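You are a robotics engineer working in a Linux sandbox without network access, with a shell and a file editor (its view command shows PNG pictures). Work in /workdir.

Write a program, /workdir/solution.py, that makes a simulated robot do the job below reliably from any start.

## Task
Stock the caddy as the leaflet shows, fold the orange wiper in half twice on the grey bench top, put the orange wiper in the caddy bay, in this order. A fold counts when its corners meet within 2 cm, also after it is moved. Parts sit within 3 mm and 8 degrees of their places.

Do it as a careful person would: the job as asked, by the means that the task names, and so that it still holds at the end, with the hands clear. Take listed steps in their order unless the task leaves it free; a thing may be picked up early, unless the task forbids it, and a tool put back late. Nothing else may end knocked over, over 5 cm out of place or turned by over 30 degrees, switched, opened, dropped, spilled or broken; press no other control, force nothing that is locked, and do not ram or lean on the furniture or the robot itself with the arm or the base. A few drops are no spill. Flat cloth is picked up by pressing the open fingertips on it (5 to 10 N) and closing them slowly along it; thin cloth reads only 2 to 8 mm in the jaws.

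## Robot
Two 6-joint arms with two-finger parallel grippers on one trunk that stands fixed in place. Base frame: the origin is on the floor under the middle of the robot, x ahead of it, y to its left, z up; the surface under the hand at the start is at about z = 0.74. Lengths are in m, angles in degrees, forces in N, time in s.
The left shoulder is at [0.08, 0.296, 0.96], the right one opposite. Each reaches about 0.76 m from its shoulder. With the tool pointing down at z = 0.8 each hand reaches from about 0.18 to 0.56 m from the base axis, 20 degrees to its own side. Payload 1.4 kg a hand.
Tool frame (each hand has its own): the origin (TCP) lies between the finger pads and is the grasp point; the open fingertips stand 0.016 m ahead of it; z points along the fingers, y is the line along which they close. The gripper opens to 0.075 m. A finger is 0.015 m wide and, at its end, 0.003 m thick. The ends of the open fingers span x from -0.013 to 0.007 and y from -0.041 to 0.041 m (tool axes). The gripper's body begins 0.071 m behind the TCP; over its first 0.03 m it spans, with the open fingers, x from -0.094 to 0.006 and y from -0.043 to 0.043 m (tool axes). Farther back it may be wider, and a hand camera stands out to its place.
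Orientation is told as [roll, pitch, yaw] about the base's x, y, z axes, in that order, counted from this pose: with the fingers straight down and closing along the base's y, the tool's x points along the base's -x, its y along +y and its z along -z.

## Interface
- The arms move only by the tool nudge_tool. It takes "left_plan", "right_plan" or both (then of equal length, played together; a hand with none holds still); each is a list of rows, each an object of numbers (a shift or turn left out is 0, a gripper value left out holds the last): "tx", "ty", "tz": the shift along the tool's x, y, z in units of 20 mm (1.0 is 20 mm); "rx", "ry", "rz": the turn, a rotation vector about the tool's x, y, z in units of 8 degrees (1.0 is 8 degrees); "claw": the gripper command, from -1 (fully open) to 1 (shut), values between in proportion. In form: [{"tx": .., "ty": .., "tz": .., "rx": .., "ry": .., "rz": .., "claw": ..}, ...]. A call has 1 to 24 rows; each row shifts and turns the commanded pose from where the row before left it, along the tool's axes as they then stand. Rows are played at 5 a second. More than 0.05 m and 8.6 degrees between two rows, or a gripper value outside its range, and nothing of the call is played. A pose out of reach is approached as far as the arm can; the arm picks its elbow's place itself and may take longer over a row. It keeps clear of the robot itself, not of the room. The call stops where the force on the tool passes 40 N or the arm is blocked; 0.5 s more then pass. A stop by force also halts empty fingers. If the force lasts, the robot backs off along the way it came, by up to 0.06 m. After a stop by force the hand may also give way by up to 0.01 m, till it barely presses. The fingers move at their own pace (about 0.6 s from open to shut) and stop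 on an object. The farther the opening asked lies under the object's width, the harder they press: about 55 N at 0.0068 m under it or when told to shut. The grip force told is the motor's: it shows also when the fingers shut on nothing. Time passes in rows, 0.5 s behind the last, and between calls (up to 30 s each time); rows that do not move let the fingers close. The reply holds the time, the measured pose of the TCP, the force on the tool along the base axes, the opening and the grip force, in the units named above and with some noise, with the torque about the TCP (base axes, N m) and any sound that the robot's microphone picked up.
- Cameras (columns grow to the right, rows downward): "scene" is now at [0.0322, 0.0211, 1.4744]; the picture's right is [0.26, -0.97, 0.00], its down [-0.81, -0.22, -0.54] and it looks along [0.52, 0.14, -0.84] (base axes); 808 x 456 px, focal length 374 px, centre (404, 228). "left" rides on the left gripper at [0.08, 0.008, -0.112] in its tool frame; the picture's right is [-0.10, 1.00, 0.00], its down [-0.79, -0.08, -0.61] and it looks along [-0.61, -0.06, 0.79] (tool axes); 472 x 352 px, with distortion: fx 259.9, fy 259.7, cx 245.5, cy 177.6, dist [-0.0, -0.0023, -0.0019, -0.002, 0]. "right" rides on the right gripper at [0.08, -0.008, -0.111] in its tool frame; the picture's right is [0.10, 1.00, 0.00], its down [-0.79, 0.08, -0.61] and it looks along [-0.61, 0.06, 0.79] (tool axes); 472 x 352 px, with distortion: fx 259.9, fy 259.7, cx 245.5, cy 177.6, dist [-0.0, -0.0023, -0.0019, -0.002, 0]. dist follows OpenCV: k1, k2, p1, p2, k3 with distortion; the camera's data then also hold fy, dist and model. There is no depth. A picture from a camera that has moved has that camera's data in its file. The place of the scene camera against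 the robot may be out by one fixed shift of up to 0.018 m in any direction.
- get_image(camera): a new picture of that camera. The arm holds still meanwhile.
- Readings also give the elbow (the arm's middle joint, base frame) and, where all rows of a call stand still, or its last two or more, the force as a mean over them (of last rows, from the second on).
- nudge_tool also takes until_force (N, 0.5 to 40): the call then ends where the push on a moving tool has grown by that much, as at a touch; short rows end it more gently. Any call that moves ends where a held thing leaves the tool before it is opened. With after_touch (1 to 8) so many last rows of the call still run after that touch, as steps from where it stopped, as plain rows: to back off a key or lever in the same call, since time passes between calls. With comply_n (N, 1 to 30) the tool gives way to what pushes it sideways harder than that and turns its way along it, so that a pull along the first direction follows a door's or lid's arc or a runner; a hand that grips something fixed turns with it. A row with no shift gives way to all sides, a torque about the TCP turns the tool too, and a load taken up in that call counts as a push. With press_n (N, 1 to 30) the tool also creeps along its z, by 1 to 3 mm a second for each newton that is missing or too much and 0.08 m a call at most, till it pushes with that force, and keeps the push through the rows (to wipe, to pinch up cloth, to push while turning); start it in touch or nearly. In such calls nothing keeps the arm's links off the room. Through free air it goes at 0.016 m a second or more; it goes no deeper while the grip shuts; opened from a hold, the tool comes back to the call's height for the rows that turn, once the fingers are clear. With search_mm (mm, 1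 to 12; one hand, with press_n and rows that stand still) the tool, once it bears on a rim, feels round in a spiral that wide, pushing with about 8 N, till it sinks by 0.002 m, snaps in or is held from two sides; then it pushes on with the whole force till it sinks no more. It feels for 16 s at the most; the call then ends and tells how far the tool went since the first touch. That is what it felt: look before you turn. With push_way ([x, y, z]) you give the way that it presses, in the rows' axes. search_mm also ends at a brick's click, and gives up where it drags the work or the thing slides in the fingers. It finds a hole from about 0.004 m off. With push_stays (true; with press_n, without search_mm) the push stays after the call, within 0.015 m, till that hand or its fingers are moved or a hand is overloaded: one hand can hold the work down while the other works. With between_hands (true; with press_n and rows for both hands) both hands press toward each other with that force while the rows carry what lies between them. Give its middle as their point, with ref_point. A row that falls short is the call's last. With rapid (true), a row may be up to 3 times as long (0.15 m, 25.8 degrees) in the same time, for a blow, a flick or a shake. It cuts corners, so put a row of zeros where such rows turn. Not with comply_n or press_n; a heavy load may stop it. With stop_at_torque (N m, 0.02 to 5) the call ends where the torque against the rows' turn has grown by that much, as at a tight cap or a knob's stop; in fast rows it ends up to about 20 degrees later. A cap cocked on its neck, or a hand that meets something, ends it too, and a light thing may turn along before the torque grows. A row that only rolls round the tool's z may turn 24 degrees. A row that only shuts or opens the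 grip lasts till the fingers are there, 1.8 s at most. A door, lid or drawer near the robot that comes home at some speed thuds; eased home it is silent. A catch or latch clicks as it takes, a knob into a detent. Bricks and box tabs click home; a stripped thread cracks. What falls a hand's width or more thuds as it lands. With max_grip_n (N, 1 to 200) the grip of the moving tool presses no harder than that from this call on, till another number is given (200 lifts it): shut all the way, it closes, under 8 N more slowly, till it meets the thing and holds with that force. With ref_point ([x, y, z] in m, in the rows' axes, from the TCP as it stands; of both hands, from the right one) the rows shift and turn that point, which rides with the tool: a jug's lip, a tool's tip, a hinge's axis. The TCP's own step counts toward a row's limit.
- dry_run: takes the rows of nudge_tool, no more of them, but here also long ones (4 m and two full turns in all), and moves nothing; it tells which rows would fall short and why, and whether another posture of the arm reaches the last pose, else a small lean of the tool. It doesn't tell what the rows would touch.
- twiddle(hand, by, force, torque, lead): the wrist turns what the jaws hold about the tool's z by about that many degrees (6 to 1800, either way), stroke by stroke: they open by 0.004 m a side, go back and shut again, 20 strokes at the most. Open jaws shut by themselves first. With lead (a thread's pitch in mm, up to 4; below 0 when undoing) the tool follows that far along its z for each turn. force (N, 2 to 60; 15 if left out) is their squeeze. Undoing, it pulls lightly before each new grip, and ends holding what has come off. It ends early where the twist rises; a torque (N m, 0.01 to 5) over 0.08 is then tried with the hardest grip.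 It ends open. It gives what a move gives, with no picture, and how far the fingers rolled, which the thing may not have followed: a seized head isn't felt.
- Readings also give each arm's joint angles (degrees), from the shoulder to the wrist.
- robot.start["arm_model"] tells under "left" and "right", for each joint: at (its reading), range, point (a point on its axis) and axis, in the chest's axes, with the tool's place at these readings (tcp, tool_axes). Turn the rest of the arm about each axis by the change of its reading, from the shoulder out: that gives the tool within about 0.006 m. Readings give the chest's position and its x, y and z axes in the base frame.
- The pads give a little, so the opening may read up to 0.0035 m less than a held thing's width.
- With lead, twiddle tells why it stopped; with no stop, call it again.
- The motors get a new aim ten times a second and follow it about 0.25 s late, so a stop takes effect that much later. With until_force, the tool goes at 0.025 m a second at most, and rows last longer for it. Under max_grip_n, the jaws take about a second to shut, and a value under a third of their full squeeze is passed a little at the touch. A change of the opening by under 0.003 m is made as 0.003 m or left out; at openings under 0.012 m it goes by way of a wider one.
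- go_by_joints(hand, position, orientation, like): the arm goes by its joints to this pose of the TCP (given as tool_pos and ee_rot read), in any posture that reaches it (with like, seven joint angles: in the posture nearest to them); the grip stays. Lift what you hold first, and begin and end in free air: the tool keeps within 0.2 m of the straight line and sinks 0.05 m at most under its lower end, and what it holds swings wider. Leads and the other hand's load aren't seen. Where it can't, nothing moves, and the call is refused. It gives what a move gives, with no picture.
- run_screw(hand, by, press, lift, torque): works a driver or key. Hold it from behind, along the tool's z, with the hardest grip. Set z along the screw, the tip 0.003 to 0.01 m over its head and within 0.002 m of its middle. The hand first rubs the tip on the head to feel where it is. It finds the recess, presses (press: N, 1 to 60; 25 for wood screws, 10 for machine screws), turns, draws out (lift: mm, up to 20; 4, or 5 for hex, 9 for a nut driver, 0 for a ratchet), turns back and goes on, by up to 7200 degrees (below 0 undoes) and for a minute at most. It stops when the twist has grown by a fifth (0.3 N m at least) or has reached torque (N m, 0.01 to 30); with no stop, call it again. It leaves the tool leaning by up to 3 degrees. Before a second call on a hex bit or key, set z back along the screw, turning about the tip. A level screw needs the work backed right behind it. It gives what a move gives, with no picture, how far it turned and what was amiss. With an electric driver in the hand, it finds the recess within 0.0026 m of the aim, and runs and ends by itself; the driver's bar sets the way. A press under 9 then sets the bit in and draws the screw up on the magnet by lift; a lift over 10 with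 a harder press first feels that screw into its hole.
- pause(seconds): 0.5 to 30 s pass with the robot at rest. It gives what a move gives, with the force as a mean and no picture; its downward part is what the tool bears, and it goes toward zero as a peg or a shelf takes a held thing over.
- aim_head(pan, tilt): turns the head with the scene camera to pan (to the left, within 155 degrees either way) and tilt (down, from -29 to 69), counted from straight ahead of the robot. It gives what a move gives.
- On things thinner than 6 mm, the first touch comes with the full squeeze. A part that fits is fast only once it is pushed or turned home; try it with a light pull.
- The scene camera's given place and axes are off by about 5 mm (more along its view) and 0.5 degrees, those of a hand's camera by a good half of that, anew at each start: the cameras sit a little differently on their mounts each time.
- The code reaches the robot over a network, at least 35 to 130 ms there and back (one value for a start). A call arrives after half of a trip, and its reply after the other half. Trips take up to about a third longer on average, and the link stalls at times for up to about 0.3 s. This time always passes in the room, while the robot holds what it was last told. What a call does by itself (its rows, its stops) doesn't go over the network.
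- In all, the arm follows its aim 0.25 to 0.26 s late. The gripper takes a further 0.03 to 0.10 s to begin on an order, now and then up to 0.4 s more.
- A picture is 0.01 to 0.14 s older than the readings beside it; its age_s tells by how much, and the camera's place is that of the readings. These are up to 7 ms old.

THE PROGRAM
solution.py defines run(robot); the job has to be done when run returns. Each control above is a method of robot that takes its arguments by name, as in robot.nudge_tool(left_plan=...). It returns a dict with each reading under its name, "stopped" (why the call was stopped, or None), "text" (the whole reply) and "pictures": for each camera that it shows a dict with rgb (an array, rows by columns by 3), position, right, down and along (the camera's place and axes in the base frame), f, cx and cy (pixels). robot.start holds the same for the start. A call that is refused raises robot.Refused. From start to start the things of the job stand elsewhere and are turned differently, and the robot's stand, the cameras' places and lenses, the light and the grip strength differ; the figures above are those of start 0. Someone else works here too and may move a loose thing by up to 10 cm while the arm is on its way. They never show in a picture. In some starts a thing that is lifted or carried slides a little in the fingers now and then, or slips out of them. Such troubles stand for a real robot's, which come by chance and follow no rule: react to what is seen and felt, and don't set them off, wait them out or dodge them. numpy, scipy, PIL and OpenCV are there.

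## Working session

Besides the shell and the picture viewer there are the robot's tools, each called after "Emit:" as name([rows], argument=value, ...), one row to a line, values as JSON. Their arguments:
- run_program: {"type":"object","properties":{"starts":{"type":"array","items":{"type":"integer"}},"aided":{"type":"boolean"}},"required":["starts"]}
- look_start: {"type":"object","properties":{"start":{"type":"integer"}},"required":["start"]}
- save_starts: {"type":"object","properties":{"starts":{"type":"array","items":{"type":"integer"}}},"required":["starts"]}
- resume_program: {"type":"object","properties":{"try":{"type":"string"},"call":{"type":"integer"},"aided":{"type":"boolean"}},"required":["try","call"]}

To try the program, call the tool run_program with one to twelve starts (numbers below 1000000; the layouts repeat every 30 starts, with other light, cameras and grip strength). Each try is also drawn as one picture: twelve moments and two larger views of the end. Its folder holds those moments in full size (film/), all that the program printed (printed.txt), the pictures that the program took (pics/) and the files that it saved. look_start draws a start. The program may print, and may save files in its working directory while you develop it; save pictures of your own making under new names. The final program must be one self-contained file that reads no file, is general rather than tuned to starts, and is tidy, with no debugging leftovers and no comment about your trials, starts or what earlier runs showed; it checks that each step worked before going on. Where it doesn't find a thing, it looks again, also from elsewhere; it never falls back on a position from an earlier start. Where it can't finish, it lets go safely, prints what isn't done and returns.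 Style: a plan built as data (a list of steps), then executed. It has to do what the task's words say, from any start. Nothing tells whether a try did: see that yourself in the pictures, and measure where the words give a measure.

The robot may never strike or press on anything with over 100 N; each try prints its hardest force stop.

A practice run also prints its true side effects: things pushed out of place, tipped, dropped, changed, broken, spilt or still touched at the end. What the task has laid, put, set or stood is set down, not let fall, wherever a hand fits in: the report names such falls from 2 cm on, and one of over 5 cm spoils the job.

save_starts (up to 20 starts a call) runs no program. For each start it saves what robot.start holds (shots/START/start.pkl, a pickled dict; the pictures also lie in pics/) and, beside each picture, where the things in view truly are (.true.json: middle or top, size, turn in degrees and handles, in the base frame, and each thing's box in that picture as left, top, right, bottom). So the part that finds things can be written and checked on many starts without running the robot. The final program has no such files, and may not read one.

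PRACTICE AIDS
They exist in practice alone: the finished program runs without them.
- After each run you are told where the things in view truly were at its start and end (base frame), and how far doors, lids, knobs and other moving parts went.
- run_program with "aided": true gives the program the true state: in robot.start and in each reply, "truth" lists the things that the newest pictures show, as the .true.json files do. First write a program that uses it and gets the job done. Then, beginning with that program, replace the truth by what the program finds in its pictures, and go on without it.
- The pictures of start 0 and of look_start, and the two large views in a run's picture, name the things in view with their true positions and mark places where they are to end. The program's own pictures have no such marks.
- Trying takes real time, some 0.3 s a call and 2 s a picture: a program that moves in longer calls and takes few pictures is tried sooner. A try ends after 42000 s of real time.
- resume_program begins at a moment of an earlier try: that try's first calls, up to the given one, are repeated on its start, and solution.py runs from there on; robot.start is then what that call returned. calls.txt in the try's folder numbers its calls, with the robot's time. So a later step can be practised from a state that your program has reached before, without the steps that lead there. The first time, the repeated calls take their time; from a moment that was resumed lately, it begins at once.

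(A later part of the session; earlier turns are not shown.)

```bash
cd /workdir/dev; cat src/40_room.py; cat src/20_view.py
```

```text
# ---------------------------------------------------------------- keeping clear

# Balls along an arm: shares of shoulder, elbow and the two wrist points, and the radius.
ARM_BALLS = np.array([(0, 1 - s, s, 0, 0.045) for s in np.linspace(0, 1.06, 6)] + [(0, 0, 0.3, 0.7, 0.042)])
WRIST_MOTOR = 0.055, 0.03
TRUNK = (-0.3, -0.44, 0.825), (0.166, 0.44, 0.94)
# The leaflet's frame stands in the middle of its lower edge and leans back with it.
LEAFLET_LEAN, LEAFLET_BOX = 35.0, ((0, -0.215, -0.02), (0.3, 0.215, 0.33))
TWEAKS = np.array(list(product(range(-70, 71, 10), range(-70, 71, 10), (-30, 0, 30))), float)


def other(hand):
    return "left" if hand == "right" else "right"


def box_distance(points, low, high):
    outside = np.maximum(np.subtract(low, points), points - high)
    return np.linalg.norm(np.maximum(outside, 0), axis=-1) + np.minimum(outside.max(-1), 0)


def arm_balls(hand, points, axes, opening):
    """Middles and radii of balls that fill hand and arm at these tool points and axes."""
    balls = hand_balls(hand, opening)
    joints = arm_points(hand, solve_arm(hand, points, axes)[0])
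    root, _, first, second = np.moveaxis(joints, -2, 0)
    motor = second + WRIST_MOTOR[0] * unit(np.cross(second - first, np.cross(UP, root - arm_root(hand))))
    middles = [points[..., None, :] + balls[:, :3] @ np.swapaxes(axes, -1, -2), ARM_BALLS[:, :4] @ joints, motor[..., None, :]]
    return np.concatenate(middles, -2), np.r_[balls[:, 3], ARM_BALLS[:, 4], WRIST_MOTOR[1]]


def balls_at(hand, pose, opening=0.04):
    return arm_balls(hand, pose[:3, 3], pose[:3, :3], opening)


def balls_apart(balls, others):
    """The least gap between an arm in many postures and the other one, with the berth that the robot keeps."""
    (middles, radii), (other_middles, other_radii) = balls, others
    berth = np.select([radii > 0.04, radii > 0.025], [0.02, 0.008])
    gaps = (cdist(middles.reshape(-1, 3), other_middles) - other_radii - berth).min(1)
    return (gaps.reshape(middles.shape[:-1]) - radii - berth).min(-1)


@dataclass
class Room:
    """The arms, and what stands on and around the bench."""

    arms: dict
    caddy: np.ndarray
    front: float
    wall: float
    leaflet: np.ndarray
    parts: dict = field(default_factory=dict)
    held: Part = None
    last_hold: np.ndarray = field(default_factory=lambda: at_height(arm_root(PART_HAND) + 0.15 * level(0), BENCH_Z))
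    just_surveyed: bool = True
    goes: list = field(default_factory=list)
    trailed: float = None

    def shift_caddy(self, caddy):
        self.caddy = caddy
        self.parts |= {kind: replace(part, foot=kind.seat(caddy).foot) for kind, part in self.parts.items() if part.seated}

    def floor(self, points):
        """The height of what lies under points: the bench, the bay's floor or the rest of the caddy."""
        local = carry(np.linalg.inv(self.caddy), points)[..., :2]
        in_bay, on_caddy = (np.abs(local - BAY_MIDDLE[:2]) < BAY_HALF).all(-1), (np.abs(local) < CADDY_HALF).all(-1)
        return np.select([in_bay, on_caddy], [BAY_Z, DECK_Z], BENCH_Z)

    def distance(self, points, but=None):
        """How far points are from everything other than the bench top."""
        local = carry(np.linalg.inv(self.caddy), points)
        outer = box_distance(local, np.r_[-CADDY_HALF, 0], np.r_[CADDY_HALF, RIM_Z])
        bay = box_distance(local - BAY_MIDDLE, (-BAY_HALF, -BAY_HALF, 0), (BAY_HALF, BAY_HALF, 2))
        gaps = [np.maximum(outer, -bay), self.wall - points[..., 1], box_distance(points, *TRUNK),
                box_distance(carry(np.linalg.inv(self.leaflet), points), *LEAFLET_BOX)]
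        return np.min(gaps + [part.distance(points) for kind, part in self.parts.items() if kind != but], 0)

    def clearance(self, balls, but=None):
        """The least gap that balls leave; the fingers' small ones may come down to the bench."""
        middles, radii = balls
        above = np.where(radii > 0.0075, middles[..., 2] - BENCH_Z, np.inf)
        return (np.minimum(self.distance(middles, but), above) - radii).min(-1)


def crowding(gaps, wanted):
    """A cost that is nothing at the wanted gap and steep toward no gap."""
    return 30 * (np.maximum(wanted - gaps, 0) / wanted) ** 2 + 300 * (gaps < 0.15 * wanted)


def plan_track(room, hand, wishes, others, opening, free_end, berth, stiffness):
    """Poses that keep the wished fingertip places, turned as little as reach and clearance need.

    The first wish is where the hand is; others lists the other arm's balls at each wish.
    stiffness tells how much a turn about each of the base's axes counts.
    """
    arm, balls = room.arms[hand], [balls_at(hand, wish, opening) for wish in wishes[1:]]
    if (all(arm.reaches(wish[:3, 3], wish[:3, :3], 0.012 + 0.016 * free_end) for wish in wishes[1:])
            and min(map(room.clearance, balls)) > 0.02 + berth and min(map(balls_apart, balls, others[1:])) > 0.035 + 2 * berth):
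        return wishes[1:]
    turns = Rotation.from_rotvec(TWEAKS, degrees=True).as_matrix()
    changes = cdist(TWEAKS, TWEAKS, "sqeuclidean") / 20**2
    sizes = TWEAKS**2 @ stiffness / 35**2
    total, layers = np.where(sizes > 0, np.inf, 0), []
    for wish, beside in zip(wishes[1:], others[1:]):
        axes = turns @ wish[:3, :3]
        points = tip_of(wish) - tip_in(axes)
        fits, spare = arm.reaches(points, axes), arm.leeway(points, axes)[0]
        costs = sizes + 2000 + 5000 * np.maximum(0.012 - spare, 0)
        if fits.any():
            balls = arm_balls(hand, points[fits], axes[fits], opening)
            costs[fits] = (sizes[fits] + crowding(room.clearance(balls), 0.02 + berth)
                           + crowding(balls_apart(balls, beside) - 0.01, 0.025 + 2 * berth))
        through = total[:, None] + changes
        layers.append((through.argmin(0), points, axes))
        total = through.min(0) + costs
    choice, track = (total + 300 * np.maximum(0.028 - spare, 0)).argmin() if free_end else sizes.argmin(), []
    dbg('track', hand, len(wishes), round(total[choice], 1))  #dbg
    for before, points, axes in reversed(layers):
        track.insert(0, pose_of(points[choice], axes[choice]))
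        choice = before[choice]
    return track


def plan_tracks(rig, room, wishes, jaws, *how):
    """Tracks for one hand or both through equally many wished poses."""
    count = len(next(iter(wishes.values())))
    tracks = {hand: [arm.pose] + list(wishes.get(hand, [arm.pose] * count)) for hand, arm in rig.arms.items()}
    for hand in wishes:
        beside = [balls_at(other(hand), pose) for pose in tracks[other(hand)]]
        widest = max(rig.arms[hand].opening, jaws.get(hand, 0))
        tracks[hand][1:] = plan_track(room, hand, tracks[hand], beside, widest, *how)
    balls = {hand: [balls_at(hand, pose, rig.arms[hand].opening) for pose in track] for hand, track in tracks.items()}
    for gaps in [list(map(balls_apart, *balls.values()))] + [list(map(room.clearance, balls[hand])) for hand in wishes]:
        if min(gaps) < min(gaps[0] - 0.003, 0.0):
            dbg('gaps', np.round(gaps, 3))  #dbg
            raise Trouble("there is no free way for the arms")
    return {hand: tracks[hand][1:] for hand in wishes}


def follow(rig, room, wishes, free_end=True, stiffness=(1, 1, 1), **options):
    """Take hands through wished poses; where the robot refuses a posture, go on with a wider berth."""
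    for berth in (0.0, 0.015, 0.03):
        tracks = plan_tracks(rig, room, wishes, options.get("jaws", {}), free_end, berth, stiffness)
        stopped = rig.move(tracks, **options)
        if stopped != "out of reach":
            break
        done = np.argmin(sum(cdist([tip_of(pose) for pose in way], [tip_of(rig.arms[hand].pose)])
                             for hand, way in wishes.items()))
        wishes = {hand: way[done:] for hand, way in wishes.items()}
    if stopped or max(gap(rig.arms[hand].pose, track[-1])[0] for hand, track in tracks.items()) > 0.045:
        raise Trouble(f"a move was cut short ({stopped or 'out of reach'})")


def heading_for(hand, pose):
    """The tool's heading if it were stood upright, counted from the way that its arm points."""
    x, z = pose[:3, 0], pose[:3, 2]
    radial = heading_of(pose[:3, 3] - arm_root(hand))
    return radial + wrapped(heading_of(-x - x[2] / (1 - z[2]) * (z - UP)) - radial)


def turning(hand, start, end, share):
    """Axes part of the way between two poses, going round by the side that the wrist allows."""
    first, last = heading_for(hand, start), heading_for(hand, end)
    untwisted = blend(start @ turn_about_z(first), end @ turn_about_z(last), share)
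    return (untwisted @ turn_about_z(-first - share * (last - first)))[:3, :3]


def tip_in(axes):
    """The point between the fingertips' rear edges, at the height of their lowest point, from the TCP."""
    return axes @ (FINGER_END + [0.007, 0, 0]) - UP * 0.015 * np.maximum(axes[..., 2:, 0], 0)


def tip_of(pose):
    return pose[:3, 3] + tip_in(pose[:3, :3])


def at_tip(tip, axes):
    return pose_of(tip - tip_in(axes), axes)


def arch(hand, start, end, height, count=8):
    """Wished poses that rise to a height, cross over and come down."""
    first, last = tip_of(start), tip_of(end)
    tops = [at_height(tip, max(tip[2], height)) for tip in (first, last)]
    shares = np.linspace(0, 1, count - 1)
    return [at_tip(tops[0] + share * (tops[1] - tops[0]), turning(hand, start, end, share)) for share in shares] + [end]


def travel(rig, room, goals, height=BENCH_Z + 0.13, **options):
    """Take hands to poses: over an arch of a height, or directly where they are close by."""
    gaps = np.array([gap(rig.arms[hand].pose, goal) for hand, goal in goals.items()])
    close_by = (gaps < (0.06, 50)).all()
    ways = {hand: arch(hand, rig.arms[hand].pose, goal, 0 if close_by else height, 3 if close_by else 8) for hand, goal in goals.items()}
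    follow(rig, room, ways, free_end=False, **options)


# ---------------------------------------------------------------- pictures


class View:
    """A picture without lens distortion, and the pose of its camera."""

    def __init__(self, picture):
        self.focal = np.array([picture["f"], picture.get("fy", picture["f"])])
        self.centre = np.array([picture["cx"], picture["cy"]])
        self.rgb = picture["rgb"].astype(np.float32)
        if "dist" in picture:
            matrix = np.r_[np.c_[np.diag(self.focal), self.centre], [UP]]
            maps = cv2.initUndistortRectifyMap(matrix, np.asarray(picture["dist"], float), None, matrix,
                                               self.rgb.shape[1::-1], cv2.CV_32FC1)
            self.rgb = cv2.remap(self.rgb, *maps, cv2.INTER_LINEAR, borderMode=cv2.BORDER_REPLICATE)
        axes = np.stack([picture["right"], picture["down"], picture["along"]], 1)
        self.given = self.pose = pose_of(picture["position"], Rotation.from_matrix(axes).as_matrix())
        self.read = self.slack = self.tool = self.opening = None
        self.arms_in_view = []

    @property
    def eye(self):
        return self.pose[:3, 3]

    @cached_property
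    def smooth(self):
        return blurred(self.rgb, 0.7)

    def project(self, points, pose=None):
        pose = self.pose if pose is None else pose
        local = (np.asarray(points) - pose[:3, 3]) @ pose[:3, :3]
        return local[..., :2] / np.maximum(local[..., 2:], 1e-3) * self.focal + self.centre

    def rays(self, pixels):
        flat = (np.asarray(pixels, float) - self.centre) / self.focal
        return unit(np.concatenate([flat, np.ones_like(flat[..., :1])], -1) @ self.pose[:3, :3].T)

    def on_plane(self, pixels, z):
        rays = self.rays(pixels)
        return self.eye + rays * (z - self.eye[2]) / np.minimum(rays[..., 2:], -1e-3)

    def inside(self, pixels, border=2):
        return ((pixels >= border) & (pixels < np.array(self.rgb.shape[1::-1]) - 1 - border)).all(-1)

    def sample(self, pixels, image=None):
        image = self.rgb if image is None else image
        places = pixels.reshape(-1, pixels.shape[-2], 2).astype(np.float32)
        values = cv2.remap(image, places, None, cv2.INTER_LINEAR, borderMode=cv2.BORDER_REPLICATE)
        return values.reshape(pixels.shape[:-1] + image.shape[2:])


class Chart:
    """A level grid of cells; rows run along the base's x, columns along its y."""

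    def __init__(self, low, high, cell):
        self.low, self.cell = np.array(low[:2], float), cell
        self.shape = tuple(np.ceil((np.array(high[:2]) - self.low) / cell).astype(int) + 1)

    def points(self, z):
        places = self.place(np.moveaxis(np.indices(self.shape), 0, -1))
        return np.concatenate([places, np.full(self.shape + (1,), z)], -1)

    def place(self, cells):
        return self.low + np.asarray(cells) * self.cell

    def cells(self, points):
        return (np.asarray(points)[..., :2] - self.low) / self.cell

    def read(self, values, points, outside=0.0):
        cells = np.moveaxis(self.cells(points), -1, 0)
        return ndimage.map_coordinates(values.astype(float), cells, order=1, cval=outside)


def blurred(image, sigma):
    return cv2.GaussianBlur(image.astype(np.float32), (0, 0), sigma)


def tint(rgb):
    """Colour without brightness."""
    logs = np.log(np.asarray(rgb, np.float32) + 20)
    return logs - logs.mean(-1, keepdims=True)


def largest_patch(mask, within=True):
    """The patch of a mask that has most cells within another."""
    labels = ndimage.label(mask)[0]
    counts = np.bincount(labels[mask & within], minlength=1)
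    return mask & (labels == counts.argmax())


def peaks(scores, places):
    """Where each row of scores is highest, between the evenly spaced places; how high; if inside."""
    best = np.clip(scores.argmax(1), 1, len(places) - 2)
    before, top, after = (scores[np.arange(len(best)), best + k] for k in (-1, 0, 1))
    share = np.clip((before - after) / np.minimum(2 * (before - 2 * top + after), -1e-6), -1, 1)
    return places[best] + share * (places[1] - places[0]), top, (top >= before) & (top >= after)


def image_normals(view, points, tangents, pose=None):
    """Pixels of points on a curve and the curve's unit normals in the picture."""
    pixels = view.project(points, pose)
    along = view.project(points + 1e-4 * tangents, pose) - pixels
    return pixels, unit(np.stack([along[..., 1], -along[..., 0]], -1))
```

```bash
cd /workdir/dev; cat s2.py; cat RR.sh; ./RR.sh 143 | cut -c1-900
```

```text
import sys,glob,re,pickle,numpy as np,cv2,io,contextlib
import lib
from lib import *
def states(runs):
    for D in sorted(sum([glob.glob(f'../runs/{r}') for r in runs],[])):
        R=[(int(m[1]),m[2],m[3]) for l in open(D+'/log.txt') for m in [re.match(r'\[\d+s c(\d+) t[\d.]+\] RESULT (\w+) (\w+)',l)] if m]
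        cal=pickle.load(open(glob.glob(D+'/s*_cal.pkl')[0],'rb')); vs={}
        for f in sorted(glob.glob(D+'/v*scene.pkl')):
            d=pickle.load(open(f,'rb')); vs[d['calls']]=f
        for k,(c,name,ok) in enumerate(R):
            if name in('unfold','drawback','smooth','align','fetch') and c in vs:
                v=load_view(vs[c]); lib._D.truth=v.truth; arms={h:Arm(h,np.array(cal['arms'][h][0])) for h in SIDE}
                room=dev_room(cal['caddy'],arms); room.trailed={'unfold':180,'drawback':0}.get(name)
                yield D.split('/')[-1].replace('_start',':'),c,name,ok,(R+[(0,'','')])[k+1][1],v,room
def tile(v,text,S=130,marks=()):
    w=v.truth['orange wiper']; mid=at_height(w['centre'],0.742); g=np.linspace(0.21,-0.21,S); im=np.clip(v.sample(v.project(mid+g[:,None,None]*level(0)+g[None,:,None]*level(90)))*1.2,0,255).astype(np.uint8)[...,::-1].copy()
    for pts,col,r in ((w['own_corners'],(255,0,0),2),(marks,(0,255,0),4)):
        for q in pts:
            q=v.on_plane(v.project(np.array(q)),mid[2]); cv2.circle(im,(int(S/2-(q[1]-mid[1])*S/0.42),int(S/2-(q[0]-mid[0])*S/0.42)),r,col,-1 if r==2 else 1)
    for k,t in enumerate(text): cv2.putText(im,t,(1,9+k*(S-12)),0,0.36,(0,70,0))
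    return im
def sheet(ims,cols):
    ims=ims+[ims[0]*0]*(-len(ims)%cols); cv2.imwrite('../view/v.png',np.vstack([np.hstack(ims[i:i+cols]) for i in range(0,len(ims),cols)]))
if __name__=='__main__':
    for R,c,name,ok,nxt,v,room in states(sys.argv[1].split(',')):
        o=Outline(v)
        if o.area>0.055 and ok=='False' and nxt in('unfold','fetch','smooth') or name=='drawback' and ok=='False' and o.area>0.07:
            b=io.StringIO()
            with contextlib.redirect_stdout(b):
                near=near_hem(o,0.03); holds=near and hem_holds(room,near,edge_gathers); hem=hem_to_smooth(room,o); room.trailed is not None and middle_line(room,o)
            t=re.sub(r'np.float64|\s+',' ',b.getvalue()); t=re.sub(r'(hem cost [\d.]+ \d+) \[.*?\] \[.*?\]',r'\1',t)
            print(R,c,name,'->',nxt,round(o.area/0.0853,2),'x',round(o.points[:,0].min(),3),'front',round(room.front,2),'n',len(o.corners),t[:210])
#!/bin/bash
# RR.sh N : outcome digest of the last N runs
cd /workdir/runs; for R in $(ls | tail -$1 | head -${2:-99}); do echo -n "$R: "; python3 - $R <<'PY'
import re,sys
out=[];err=''
for l in open(sys.argv[1]+'/log.txt'):
    m=re.match(r'\[\d+s c(\d+) t([\d.]+)\] (.*)',l)
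    if not m: continue
    c,t,x=m.groups()
    e=re.match(r'# (\w+) fold1 err \[([\d. e-]+)\] all ([\d.]+)',x)
    if e: err={'fold1':'/'.join(str(round(1e3*float(v))) for v in e[2].split()),'fold2':str(round(1e3*float(e[3]))),'align':'/'.join(str(round(1e3*float(v))) for v in e[2].split()),'stow':str(round(1e3*float(e[3])))}.get(e[1],'')
    if x.startswith('TROUBLE'): out.append('!'+' '.join(x.split()[2:])[-22:].replace(' ','_'))
    if x.startswith('RESULT'):
        _,n,ok=x.split(); out.append(n+(f'({err})' if err else '')+('+' if ok=='True' else '-')+(f'c{c}' if ok=='True' else ''))
print(' '.join(out),'t',t)
PY
done
084_start6: !id_not_catch_the_wiper t 699.8
085_start10: !he_wiper_where_it_lies !he_wiper_where_it_lies t 244.6
085_start15: !ped_out_of_the_fingers !t_short_(out_of_reach) !he_wiper_where_it_lies !ped_out_of_the_fingers t 450.7
085_start22: !he_wiper_where_it_lies !he_wiper_where_it_lies t 385.0
085_start25: !he_wiper_where_it_lies t 578.9
085_start5:  t 33.1
085_start6: !he_wiper_where_it_lies !he_wiper_where_it_lies !he_wiper_where_it_lies t 260.4
086_start10: !_now_the_measured_one) t 587.4
086_start15: !id_not_catch_the_wiper !ped_out_of_the_fingers !t_short_(out_of_reach) t 806.8
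086_start22: !id_not_catch_the_wiper !he_wiper_where_it_lies !_free_way_for_the_arms !_free_way_for_the_arms t 445.1
086_start25: !he_wiper_where_it_lies !he_wiper_where_it_lies t 511.3
086_start5: !id_not_catch_the_wiper !id_not_catch_the_wiper t 446.6
086_start6:  t 717.5
087_start10:  t 227.1
088_start10: !id_not_catch_the_wiper t 516.9
088_start15: !id_not_catch_the_wiper t 730.9
088_start22: !he_wiper_where_it_lies t 601.8
088_start25:  t 515.9
088_start5: !er_is_not_on_the_bench t 640.8
088_start6:  t 537.6
089_start10:  t 247.0
090_start25:  t 342.6
091_start25:  t 351.2
092_start25:  t 326.9
093_start25:  t 373.7
094_start25:  t 335.9
095_start25:  t 370.4
096_start25:  t 323.6
097_start25:  t 354.2
098_start25:  t 352.9
099_start25:  t 353.6
100_start25:  t 356.9
101_start25:  t 353.2
102_start25:  t 356.7
103_start25:  t 437.5
104_start25:  t 387.8
105_start0: spread- spread- spread- t 568.8
105_start1: !per_does_not_fall_open spread- spread- t 653.1
105_start10: spread- spread- spread- spread- spread- spread- t 648.7
105_start15: spread- spread- spread- spread+c260 fold1(19/13)+c284 t 563.1
105_start2: spread- !he_wiper_where_it_lies spread- spread- t 563.4
105_start22: spread- spread- spread+c221 fold1(18/18)+c246 fold2(240)- spread- t 765.7
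105_start25: spread- spread- spread- t 549.8
105_start3: spread- spread- spread- spread- spread- t 728.6
105_start4: spread- spread- t 521.4
105_start5: spread- spread+c169 fold1(23/28)- spread- t 527.7
105_start6: spread+c76 fold1(105/62)- spread- spread- spread- t 539.3
105_start7: spread- spread- spread- spread+c267 fold1(34/13)+c291 t 563.5
106_start25: !he_wiper_where_it_lies fold1(274/278)- t 283.6
107_start10: !er_does_not_lie_smooth fold1(269/257)- t 207.9
108_start10: fold1(25/17)+c33 fold2(37)+c49 stow(40)+c68 t 251.5
109_start10: !id_not_catch_the_wiper fold1(152/204)- t 143.7
110_start10: fold1(16/5)+c25 t 163.8
111_start10: 112_start10: spread- spread- spread- t 238.3
113_start10: spread- !id_not_catch_the_wiper spread- spread- t 469.9
114_start10: spread- spread- spread+c67 t 246.5
115_start10: !he_far_hem_is_not_seen fold1(65/67)+c20 fold2(74)+c38 stow(77)- t 340.3
116_start10: fold1(25/11)+c27 fold2(27)+c45 stow(35)- t 347.5
117_start10: !er_is_not_where_it_was fold1(296/274)- t 260.8
118_start10: fold1(7/19)+c25 !he_wiper_where_it_lies fold2(295)- t 284.7
119_start0: spread- spread- spread- spread- !id_not_catch_the_wiper spread- spread- spread- t 530.2
119_start1: !id_not_catch_the_wiper spread- !per_does_not_fall_open spread- spread- spread- !id_not_catch_the_wiper spread- !he_wiper_where_it_lies spread- t 760.3
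119_start10: !id_not_catch_the_wiper spread- spread- !per_does_not_fall_open spread- spread- t 857.2
119_start15: !per_does_not_fall_open spread- !he_wiper_where_it_lies spread- spread- spread- t 997.9
119_start2: spread- spread- spread- spread- !per_does_not_fall_open spread- spread- t 1021.4
119_start22: spread- spread- !id_not_catch_the_wiper spread- spread- !per_does_not_fall_open spread- t 957.2
119_start25: spread- !per_does_not_fall_open spread- spread- spread- spread- t 947.1
119_start3: spread- spread+c146 fold1(13/20)+c171 fold2(40)+c189 stow(91)- t 387.7
119_start4: spread- !id_not_catch_the_wiper spread- !id_not_catch_the_wiper spread- spread- spread- !id_not_catch_the_wiper spread- spread- t 881.6
119_start5: spread- spread- !per_does_not_fall_open spread- t 814.5
119_start6: spread- spread- spread- spread- spread- spread- t 771.8
119_start7: !id_not_catch_the_wiper spread- spread- !_now_the_measured_one) spread+c178 fold1(36/10)- spread- spread- spread- spread- t 684.5
120_start0: unfold- smooth- smooth- smooth- !id_not_catch_the_wiper drawback- !id_not_catch_the_wiper drawback- drawback- smooth- smooth- drawback- drawback- drawback- !id_not_catch_the_wiper smooth- t 619.4
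120_start1: unfold- smooth- smooth- !id_not_catch_the_wiper drawback- !id_not_catch_the_wiper drawback- !id_not_catch_the_wiper drawback- smooth- smooth- !id_not_catch_the_wiper drawback- drawback+c293 !id_not_catch_the_wiper fold1(261/283)- t 620.3
120_start10: unfold- unfold- drawback+c157 fold1(13/20)+c183 fold2(25)+c199 stow(193)- fetch- unfold- !he_wiper_where_it_lies unfold- t 619.5
120_start15: unfold- smooth- smooth- smooth- unfold- unfold- t 711.0
120_start2: !he_wiper_where_it_lies unfold- unfold- !id_not_catch_the_wiper drawback- drawback- unfold- drawback+c263 fold1(14/4)+c288 fold2(38)+c306 stow(42)- t 611.9
120_start22: unfold- drawback+c118 fold1(17/10)+c143 fold2(59)+c162 !id_not_catch_the_wiper stow(31)- stow(64)- fetch- unfold- unfold- t 780.5
120_start25: unfold- unfold- !id_not_catch_the_wiper smooth- !id_not_catch_the_wiper smooth- unfold- smooth- smooth- smooth- t 631.6
120_start3: unfold- smooth- smooth- smooth- unfold- unfold- smooth- t 633.9
120_start4: unfold+c73 !id_not_catch_the_wiper fold1(271/289)- !id_not_catch_the_wiper fold1(284/288)- fold1(8/9)+c133 fold2(40)+c151 stow(8)+c170 t 303.8
120_start5: unfold- drawback- drawback- drawback- smooth- !id_not_catch_the_wiper smooth- !id_not_catch_the_wiper smooth- unfold- drawback- t 640.8
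120_start6: unfold- !he_wiper_where_it_lies smooth- !id_not_catch_the_wiper smooth- !_now_the_measured_one) smooth- unfold+c235 fold1(20/38)+c260 fold2(44)+c278 stow(57)- fetch- t 628.0
120_start7: unfold- unfold- smooth- !id_not_catch_the_wiper smooth- t 614.2
121_start4:  t 161.2
122_start4: !id_not_catch_the_wiper t 262.4
123_start4: even- t 300.9
124_start4: turn+c27 !id_not_catch_the_wiper fold2(298)- t 306.4
125_start4: !he_wiper_where_it_lies turn- t 241.5
126_start4: !id_not_catch_the_wiper fold1(281/286)- t 176.4
127_start4: fold1(24/29)+c32 fold2(46)- t 238.3
128_start4: fold1(15/33)+c22 !er_is_not_on_the_bench fold2(82)- t 232.1
129_start4: 130_start4: fold1(22/10)+c22 !id_not_catch_the_wiper fold2(300)- t 212.8
131_start4: fold2(236)- t 227.1
132_start4: fold2(84)+c21 stow(108)- t 272.0
133_start4: 134_start4: fold2(45)+c32 stow(50)+c53 t 276.3Traceback (most recent call last):
  File "<stdin>", line 11, in <module>
ValueError: too many values to unpack (expected 3)
Traceback (most recent call last):
  File "<stdin>", line 11, in <module>
ValueError: too many values to unpack (expected 3)
Traceback (most recent call last):
  File "<stdin>", line 11, in <module>
ValueError: too many values to unpack (expected 3)
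```

```bash
cd /workdir/dev; sed -i 's/for R in $(ls | tail -$1 | head -${2:-99})/for R in $(ls -d $1_*)/; s/_,n,ok=x.split()/_,n,ok=x.split()[:3]/' RR.sh; ./RR.sh 143 | cut -c1-700
cat > s3.py <<'E'
from s2 import *
ims=[]
for R,c,name,ok,nxt,v,room in states(sys.argv[1].split(',')):
    o=Outline(v)
    if o.area>float(sys.argv[2])*0.0853 and name!='align': ims.append(tile(v,[f'{R[4:]} c{c} {o.area/0.0853:.2f}',f'{name[:4]}{"+" if ok=="True" else ""}>{nxt[:4]}']))
print(len(ims)); sheet(ims,11)
E
python3 s3.py '143*' 0.0 2>&1 | tail -1
```

```text
143_start0: unfold- drawback- drawback+c177 fold1(31/39)+c196 !first_fold_do_not_meet align(16/20)- drawback- unfold- unfold- t 856.6
143_start1: unfold- unfold- drawback- drawback- smooth- smooth+c259 fold1(19/32)+c277 align(4/3)+c317 fold2(30)+c341 stow(25)- unfold+c453 t 827.0
143_start10: unfold+c100 !_now_the_measured_one) fold1(249/240)- drawback+c140 fold1(35/21)+c159 !first_fold_do_not_meet align(119/39)- unfold- smooth- unfold+c423 fold1(42/16)+c443 !first_fold_do_not_meet align(24/9)- t 915.0
143_start15: !_now_the_measured_one) !_now_the_measured_one) !-go_gauge_is_not_found !-go_gauge_is_not_found !-go_gauge_is_not_found !he_wiper_where_it_lies unfold- t 877.9
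143_start2: unfold- unfold- drawback- drawback+c221 fold1(29/31)+c240 !first_fold_do_not_meet align(10/16)- drawback- unfold- drawback+c451 fold1(27/19)+c470 !he_wiper_where_it_lies align(20/21)- t 872.9
143_start22: unfold- smooth- smooth- !id_not_catch_the_wiper smooth- unfold- drawback+c271 fold1(29/62)+c290 !he_wiper_where_it_lies align(8/28)- drawback- unfold+c484 t 866.8
143_start25: unfold- unfold- unfold- fetch- unfold- unfold- drawback+c427 fold1(39/34)+c447 t 852.3
143_start3: unfold- unfold- unfold+c473 fold1(31/27)+c492 t 828.2
143_start4: unfold- drawback- !_now_the_measured_one) drawback- !id_not_catch_the_wiper unfold- unfold- unfold- fetch- unfold- unfold- drawback- t 851.1
143_start5: unfold- !he_wiper_where_it_lies smooth- !he_wiper_where_it_lies smooth- !he_wiper_where_it_lies smooth- unfold+c403 fold1(27/29)+c422 align(8/16)+c445 fold2(45)+c471 stow(36)+c493 fetch- t 838.8
143_start6: !not_go_into_its_socket !not_go_into_its_socket unfold+c470 fold1(15/30)+c489 !first_fold_do_not_meet align(19/18)- t 832.0
143_start7: unfold- unfold- !id_not_catch_the_wiper unfold- fetch- unfold- unfold- drawback- drawback- t 838.0
69
```

View /workdir/view/v.png

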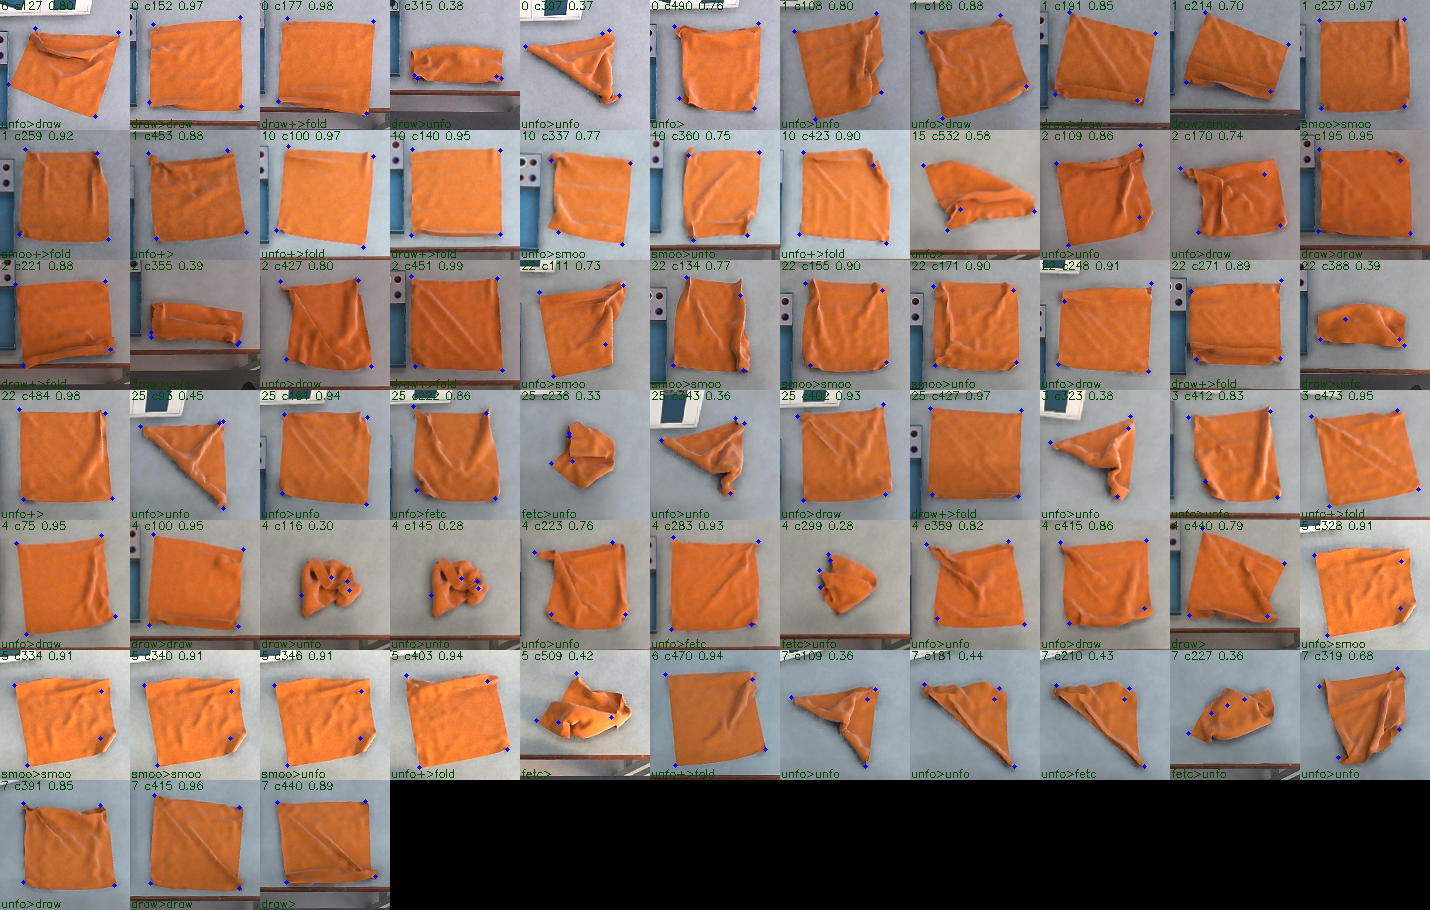

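```bash
cd /workdir/runs; for R in 143_start10 143_start4 143_start15; do echo == $R; grep -h "TROUBLE.*measured" $R/log.txt | cut -c1-250; for c in $(grep -h "TROUBLE.*measured" $R/log.txt | sed 's/.* c\([0-9]*\) t.*/\1/'); do grep -E "^c($((c-1))|$c) " $R/moves.txt | cut -c1-330; grep -B4 "c$c t.*TROUBLE" $R/log.txt | cut -c1-160; done; done
```

```text
== 143_start10
[785s c112 t228.6] TROUBLE fold1 a move was cut short (stopped in row 2 (right hand): the held thing left the tool; the commanded pose is now the measured one)
c112 t228.6 left at [ 0.5206 -0.0859  0.7907] off [ 255.4   12.1 -134.9] [-21.6   42.65 -39.16  -6.02  -8.57 -34.9 ] F [ 1.5 -1.   0.1] open 0.002 {} stopped in row 2 (right hand): the held thing left the tool; the commanded pose is now the measured one ['stopped in row 2 (right hand): the held thing left the tool; the commanded
c112 t228.6 right at [ 0.4785 -0.359   0.8001] off [ 218.3   18.4 -125.5] [ 16.75  49.3  -38.06 -11.06  -0.29  27.45] F [0.5 0.5 0. ] open 0.0 {} stopped in row 2 (right hand): the held thing left the tool; the commanded pose is now the measured one ['stopped in row 2 (right hand): the held thing left the tool; the commanded pos
[711s c105 t209.1] touch {'left': (array([-1.9,  1.2, -3. ]), array([-0.8,  0.2,  8.3])), 'right': (array([-1.5, -0.4, -1.4]), array([ 0.2, -0.6, 11.5]))}
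[780s c111 t226.9] wiper closed [[0.399, -0.072, 0.753], [0.646, -0.115, 0.754], [0.6, -0.4, 0.741], [0.366, -0.362, 0.741]] 0.85 0.772 sides [0.292 0.251 0.289
[780s c111 t226.9] closed [0.002, 0.0085]
[780s c111 t226.9] track left 11 1.0
[785s c112 t228.6] TROUBLE fold1 a move was cut short (stopped in row 2 (right hand): the held thing left the tool; the commanded pose is now the measured one)
== 143_start4
[783s c112 t210.7] TROUBLE spread a move was cut short (stopped in row 10 (left hand): the held thing left the tool; the commanded pose is now the measured one)
c112 t210.7 left at [ 0.3527 -0.033   1.0314] off [-239.9    1.8  -20.2] [ 17.99 -15.55   8.83  43.47  -1.69  28.24] F [-1.1  1.5 -1.4] open 0.0 {} stopped in row 10 (left hand): the held thing left the tool; the commanded pose is now the measured one ['stopped in row 10 (left hand): the held thing left the tool; the commanded p
c112 t210.7 right at [ 0.351  -0.2917  1.0289] off [-233.    18.9  -27.7] [  6.25 -27.79  27.97  28.27  -2.05   4.48] F [-1.2  0.1 -1.3] open 0.0026 {} stopped in row 10 (left hand): the held thing left the tool; the commanded pose is now the measured one ['stopped in row 10 (left hand): the held thing left the tool; the command
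[770s c111 t207.1] wiper closed [[0.525, -0.325, 0.751], [0.323, -0.292, 0.795], [0.326, -0.028, 0.77], [0.579, -0.038, 0.741]] 0.81 0.795 sides [0.292 0.209 0.
[770s c111 t207.1] closed [0.0086, 0.0026]
[771s c111 t207.1] track left 11 7.8
[771s c111 t207.1] track right 11 2.3
[783s c112 t210.7] TROUBLE spread a move was cut short (stopped in row 10 (left hand): the held thing left the tool; the commanded pose is now the measured one)
== 143_start15
[154s c87 t131.2] TROUBLE polish bottle a move was cut short (stopped in row 6 (left hand): the held thing left the tool; the commanded pose is now the measured one)
[393s c225 t323.4] TROUBLE no-go gauge a move was cut short (stopped in row 6 (left hand): the held thing left the tool; the commanded pose is now the measured one)
c86 t128.9 left at [0.3871 0.28   0.7852] off [-0.1  0.1 -0.1] [-0.09  0.03 -0.08  0.16 -0.13  0.08] F [-0.69  0.16  0.1 ] open 0.0253 {'max_grip_n': 20.0} None []
c87 t131.2 left at [0.3582 0.2813 0.8755] off [ 15.1  -0.7 -15.2] [-0.1   5.04  0.64 -6.61 -0.22 -0.27] F [ 1.2 -0.4 -0.4] open 0.0 {} stopped in row 6 (left hand): the held thing left the tool; the commanded pose is now the measured one ['stopped in row 6 (left hand): the held thing left the tool; the commanded pose is now the 
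[140s c79 t116.3] direct polish bottle True 0.0 2.6
[144s c81 t121.9] sight 22 polish bottle [0.49 0.87] err [-2.1  0.1  0.5] tilt 0.2 0
[147s c83 t124.0] sight 23 polish bottle [0.35 0.79] err [-1.6  0.4  0.7] tilt 0.2 0
[152s c86 t128.9] grip polish bottle 0.026 0.0253 [-1.1 -0.   0.2]
[154s c87 t131.2] TROUBLE polish bottle a move was cut short (stopped in row 6 (left hand): the held thing left the tool; the commanded pose is now the measured
c224 t321.5 left at [0.3376 0.267  0.8873] off [1.  1.  2.1] [-0.19 -0.25 -0.24  0.21 -0.03 -0.3 ] F [-0.1 -0.6 -0.6] open 0.0152 {} None []
c225 t323.4 left at [0.4086 0.1737 0.8974] off [-108.5  152.8    3.8] [-11.2  -40.32  62.82 -21.65   1.6    3.17] F [-2.  -0.1 -0.3] open 0.0 {} stopped in row 6 (left hand): the held thing left the tool; the commanded pose is now the measured one ['heard: thud', 'stopped in row 6 (left hand): the held thing left the tool; the c
[378s c216 t308.1] track left 9 0.6
[382s c218 t313.2] sight 56 no-go gauge [0.92 0.96] err [-2.1 -1.7 -1. ] tilt 0.1 0
[384s c220 t315.0] sight 57 no-go gauge [0.96 0.99] err [-1.8 -1.4 -1. ] tilt 0.0 0
[388s c223 t319.9] grip no-go gauge 0.016 0.0152 [4.7 1.1 0.5]
[393s c225 t323.4] TROUBLE no-go gauge a move was cut short (stopped in row 6 (left hand): the held thing left the tool; the commanded pose is now the measured 
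```

```bash
cd /workdir/dev; cp src/64_spreading.py old_64h.py; cp src/66_folding.py old_66q.py; python3 - <<'E'
import re
p='src/64_spreading.py'; s=open(p).read()
a=s.index('def rate_hem'); b=s.index('def fetch_back')
s=s[:a]+s[b:]
a=s.index('def spread_wiper')
s=s[:a]+'''def spread_wiper(rig, room, outline):
    """One go at getting the cloth flat, by the means that its outline and the goes so far suggest."""
    room.trailed = None
    clean, goes = near_hem(outline, 0.03), room.goes
    near = clean or Hem({hand: outline.farthest(180 - 50 * side) for hand, side in SIDE.items()})
    is_open = outline.area > 0.62 * WIPER_SIDE**2 and near.length > 0.19 and (len(goes) < 5 or "unfold" in goes[-5:])
    holds = is_open and hem_holds(room, near, partial(edge_gathers, inset=0 if clean else 0.008))
    if outline.middle[1] > room.caddy[1, 3] - CADDY_HALF[1] or not holds and goes[-4:] == ["unfold"] * 4:
        goes.append("fetch")
        fetch_back(rig, room, outline)
    elif holds and clean and goes[-2:] != ["draw back"] * 2:
        goes.append("draw back")
        draw_back(rig, room, near, holds)
    elif holds:
        goes.append("turn over")
        turn_over(rig, room, near, holds)
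    else:
        best = min(outline.corners, key=lambda corner: tip_cost(room, corner), default=None)
        goes.append("unfold")
        unfold(rig, room, heading_of(best.point - outline.middle) if goes[:-1] and best else -125)
'''
s=s.replace('''def pleats_near(room, outline, tip, hem=None, inset=0.011):
    """For some directions, or along a hem, the pleat nearest to a tip that has both fingertips on the cloth."""''','''def pleats_near(room, outline, tip, inset=0.011):
    """For some directions the pleat nearest to a tip that has both fingertips on the cloth."""''')
s=s.replace('''    pinches, inward = [], outline.inward_at(tip)
    headings = inward + np.arange(-75, 90, 30) if hem is None else [heading_of(hem * (hem @ level(inward)))]
    for way in level(np.array(headings)):
''','''    pinches = []
    for way in level(outline.inward_at(tip) + np.arange(-75, 90, 30)):
''')
a=s.index('def lay_hem'); b=s.index('def unfold')
s=s[:a]+s[b:]
s=s.replace('''    lay_hem(rig, room, twists, 0)
''','''    lay_out(rig, room, twists, working_corner(room) + [0.29, -0.02, 0.02], 0, 0.255)
    let_go(rig, room)
    room.trailed = 180
''')
open(p,'w').write(s)
p='src/66_folding.py'; s=open(p).read()
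s=s.replace('''def edge_gathers(hem, hand, plies=1):
    inside = SIDE[hand] * hem.along
    return [gather(hem.corners[hand] + gap * inside, hem.inward, facing * inside, plies) for''','''def edge_gathers(hem, hand, inset):
    inside = SIDE[hand] * hem.along
    return [gather(hem.corners[hand] + (gap + inset) * inside, hem.inward, facing * inside, 1) for''')
s=s.replace('''def fold_first(''','''def turn_over(rig, room, near, holds):
    """Hang the open cloth from its near hem and lay it out away from the robot, so that the other hem comes near."""
    place = Hem.running(working_corner(room) + [0.28, -0.005, 0.012], -90, min(near.length + 0.025, WIPER_SIDE), mirrored=True)
    holds, offsets = take_hem(rig, room, near, holds)
    offsets = {hand: offset * [1, -1] for hand, offset in offsets.items()}
    hang_and_lay(rig, room, near, axes_of(holds), offsets, place, DRAWING)
    let_go(rig, room)
    room.trailed = 180


def fold_first(''')
open(p,'w').write(s)
p='src/60_wiper.py'; s=open(p).read()
s=s.replace('''        return heading_of(self.points[np.linalg.norm(self.points - tip, axis=1) < 0.03].mean(0) - tip)''','''        gaps = np.linalg.norm(self.points - tip, axis=1)
        return heading_of(self.points[gaps < gaps.min() + 0.03].mean(0) - tip)''')
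open(p,'w').write(s)
E
cat q21.py; cat mock.py | head -70
```

```text
from mock import *
import sys
lib.FE=lambda *a:None; quiet()
class Rect(Outline):
    def __init__(s,x0,x1,y0,y1):
        P=np.array([[x0,y0,WIPER_Z],[x1,y0,WIPER_Z],[x1,y1,WIPER_Z],[x0,y1,WIPER_Z]]); s.middle=P.mean(0)
        s.points=np.concatenate([np.linspace(P[i],P[(i+1)%4],int(1e3*np.linalg.norm(P[i]-P[(i+1)%4])),endpoint=False) for i in range(4)]); s.sure=np.ones(len(s.points),bool); s.area=(x1-x0)*(y1-y0)
lib.sight_edge=lambda rig,hem:hem; lib.sight_corner=lambda rig,hem,*a:hem
for cx,cy in eval(sys.argv[1]):
    rig=MockRig(); room=dev_room(caddy_pose(cx,cy,0),rig.arms); room.parts={k:k.seat(room.caddy) for k in KINDS}; w=working_corner(room); print('==',cx,cy,w)
    for name,f,o,keep in (('f1',fold_first,Rect(w[0],w[0]+.292,w[1]-.29,w[1]),0),('f2',fold_second,Rect(w[0],w[0]+.146,w[1]-.307,w[1]-.015),1),('stow',stow_wiper,Rect(w[0],w[0]+.146,w[1]-.156,w[1]-.01),0)):
        if name not in sys.argv[3]: continue
        room.trailed=0; lib.KEEP=keep
        try: f(rig,room,o); park(rig,room)
        except Trouble as e: print('TROUBLE',e); [rig.put(h,park_pose(h)) for h in SIDE]
        print(name,end=' '); report(rig,room,int(sys.argv[2]))
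from lib import *
import lib
class MockRig(Rig):
    def __init__(s):
        s.arms={h:Arm(h) for h in SIDE}; s.log=[]
        for h,a in s.arms.items(): a.force=np.zeros(3); a.opening=0.003; s.put(h,park_pose(h))
    def put(s,h,g): a=s.arms[h]; a.angles=a.aim=joints_at(h,g); a.read=pose_at(h,a.aim)
    def play(s,ways,*a,**k):
        for goals in zip(*ways.values()):
            for h,g in zip(ways,goals): s.put(h,g)
            s.log.append({h:a.read for h,a in s.arms.items()})
    def look(s,c): pass
def desc(p):
    z=p[:3,2]; return f"tip{np.round(tip_of(p),2)} hd{heading_of(-p[:3,0]):.0f} tilt{np.degrees(np.arccos(-z[2])):.0f}>{heading_of(z):.0f}"
def report(rig,room,every=3):
    worst=[9,9,9]
    for i,l in enumerate(rig.log):
        b={h:balls_at(h,p,0.01) for h,p in l.items()}; sp=[solve_arm(h,p[:3,3],p[:3,:3])[1] for h,p in l.items()]; cl=[room.clearance(b[h]) for h in l]; g=balls_apart(*b.values()); worst=np.minimum(worst,[min(sp),min(cl),g])
        if (every and (i%every==0 or i==len(rig.log)-1)) or (i%2==0 and (min(sp)<0.005 or min(cl)<0.004 or g<0.014)): print(i,'|'.join(desc(p)+f" sp{s:.3f} cl{c:.3f}" for p,s,c in zip(l.values(),sp,cl)),f"gap{g:.3f}")
    print('rows',len(rig.log),'worst spare,clear,gap',worst); rig.log=[]
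lib.W=lambda *a:None
class FakeOutline:
    def __init__(s,x0,x1,y0,y1):
        P=np.array([[x0,y0,WIPER_Z],[x1,y0,WIPER_Z],[x1,y1,WIPER_Z],[x0,y1,WIPER_Z]]); s.points=P; s.middle=P.mean(0)
        s.corners=[Corner(P[i],unit(np.array([P[(i+1)%4]-P[i],P[i-1]-P[i]])),np.array([.3,.3]),0) for i in range(4)]
    farthest=Outline.farthest
class Echo:
    def __init__(s,v): pass
    def corner_near(s,p): return Corner(p,None,None,0)
def quiet(keep=('chosen',)):
    lib.dbg=lambda *a:print(*a) if a[0] in keep or (a[0]=='track' and a[-1]>100) else None
```

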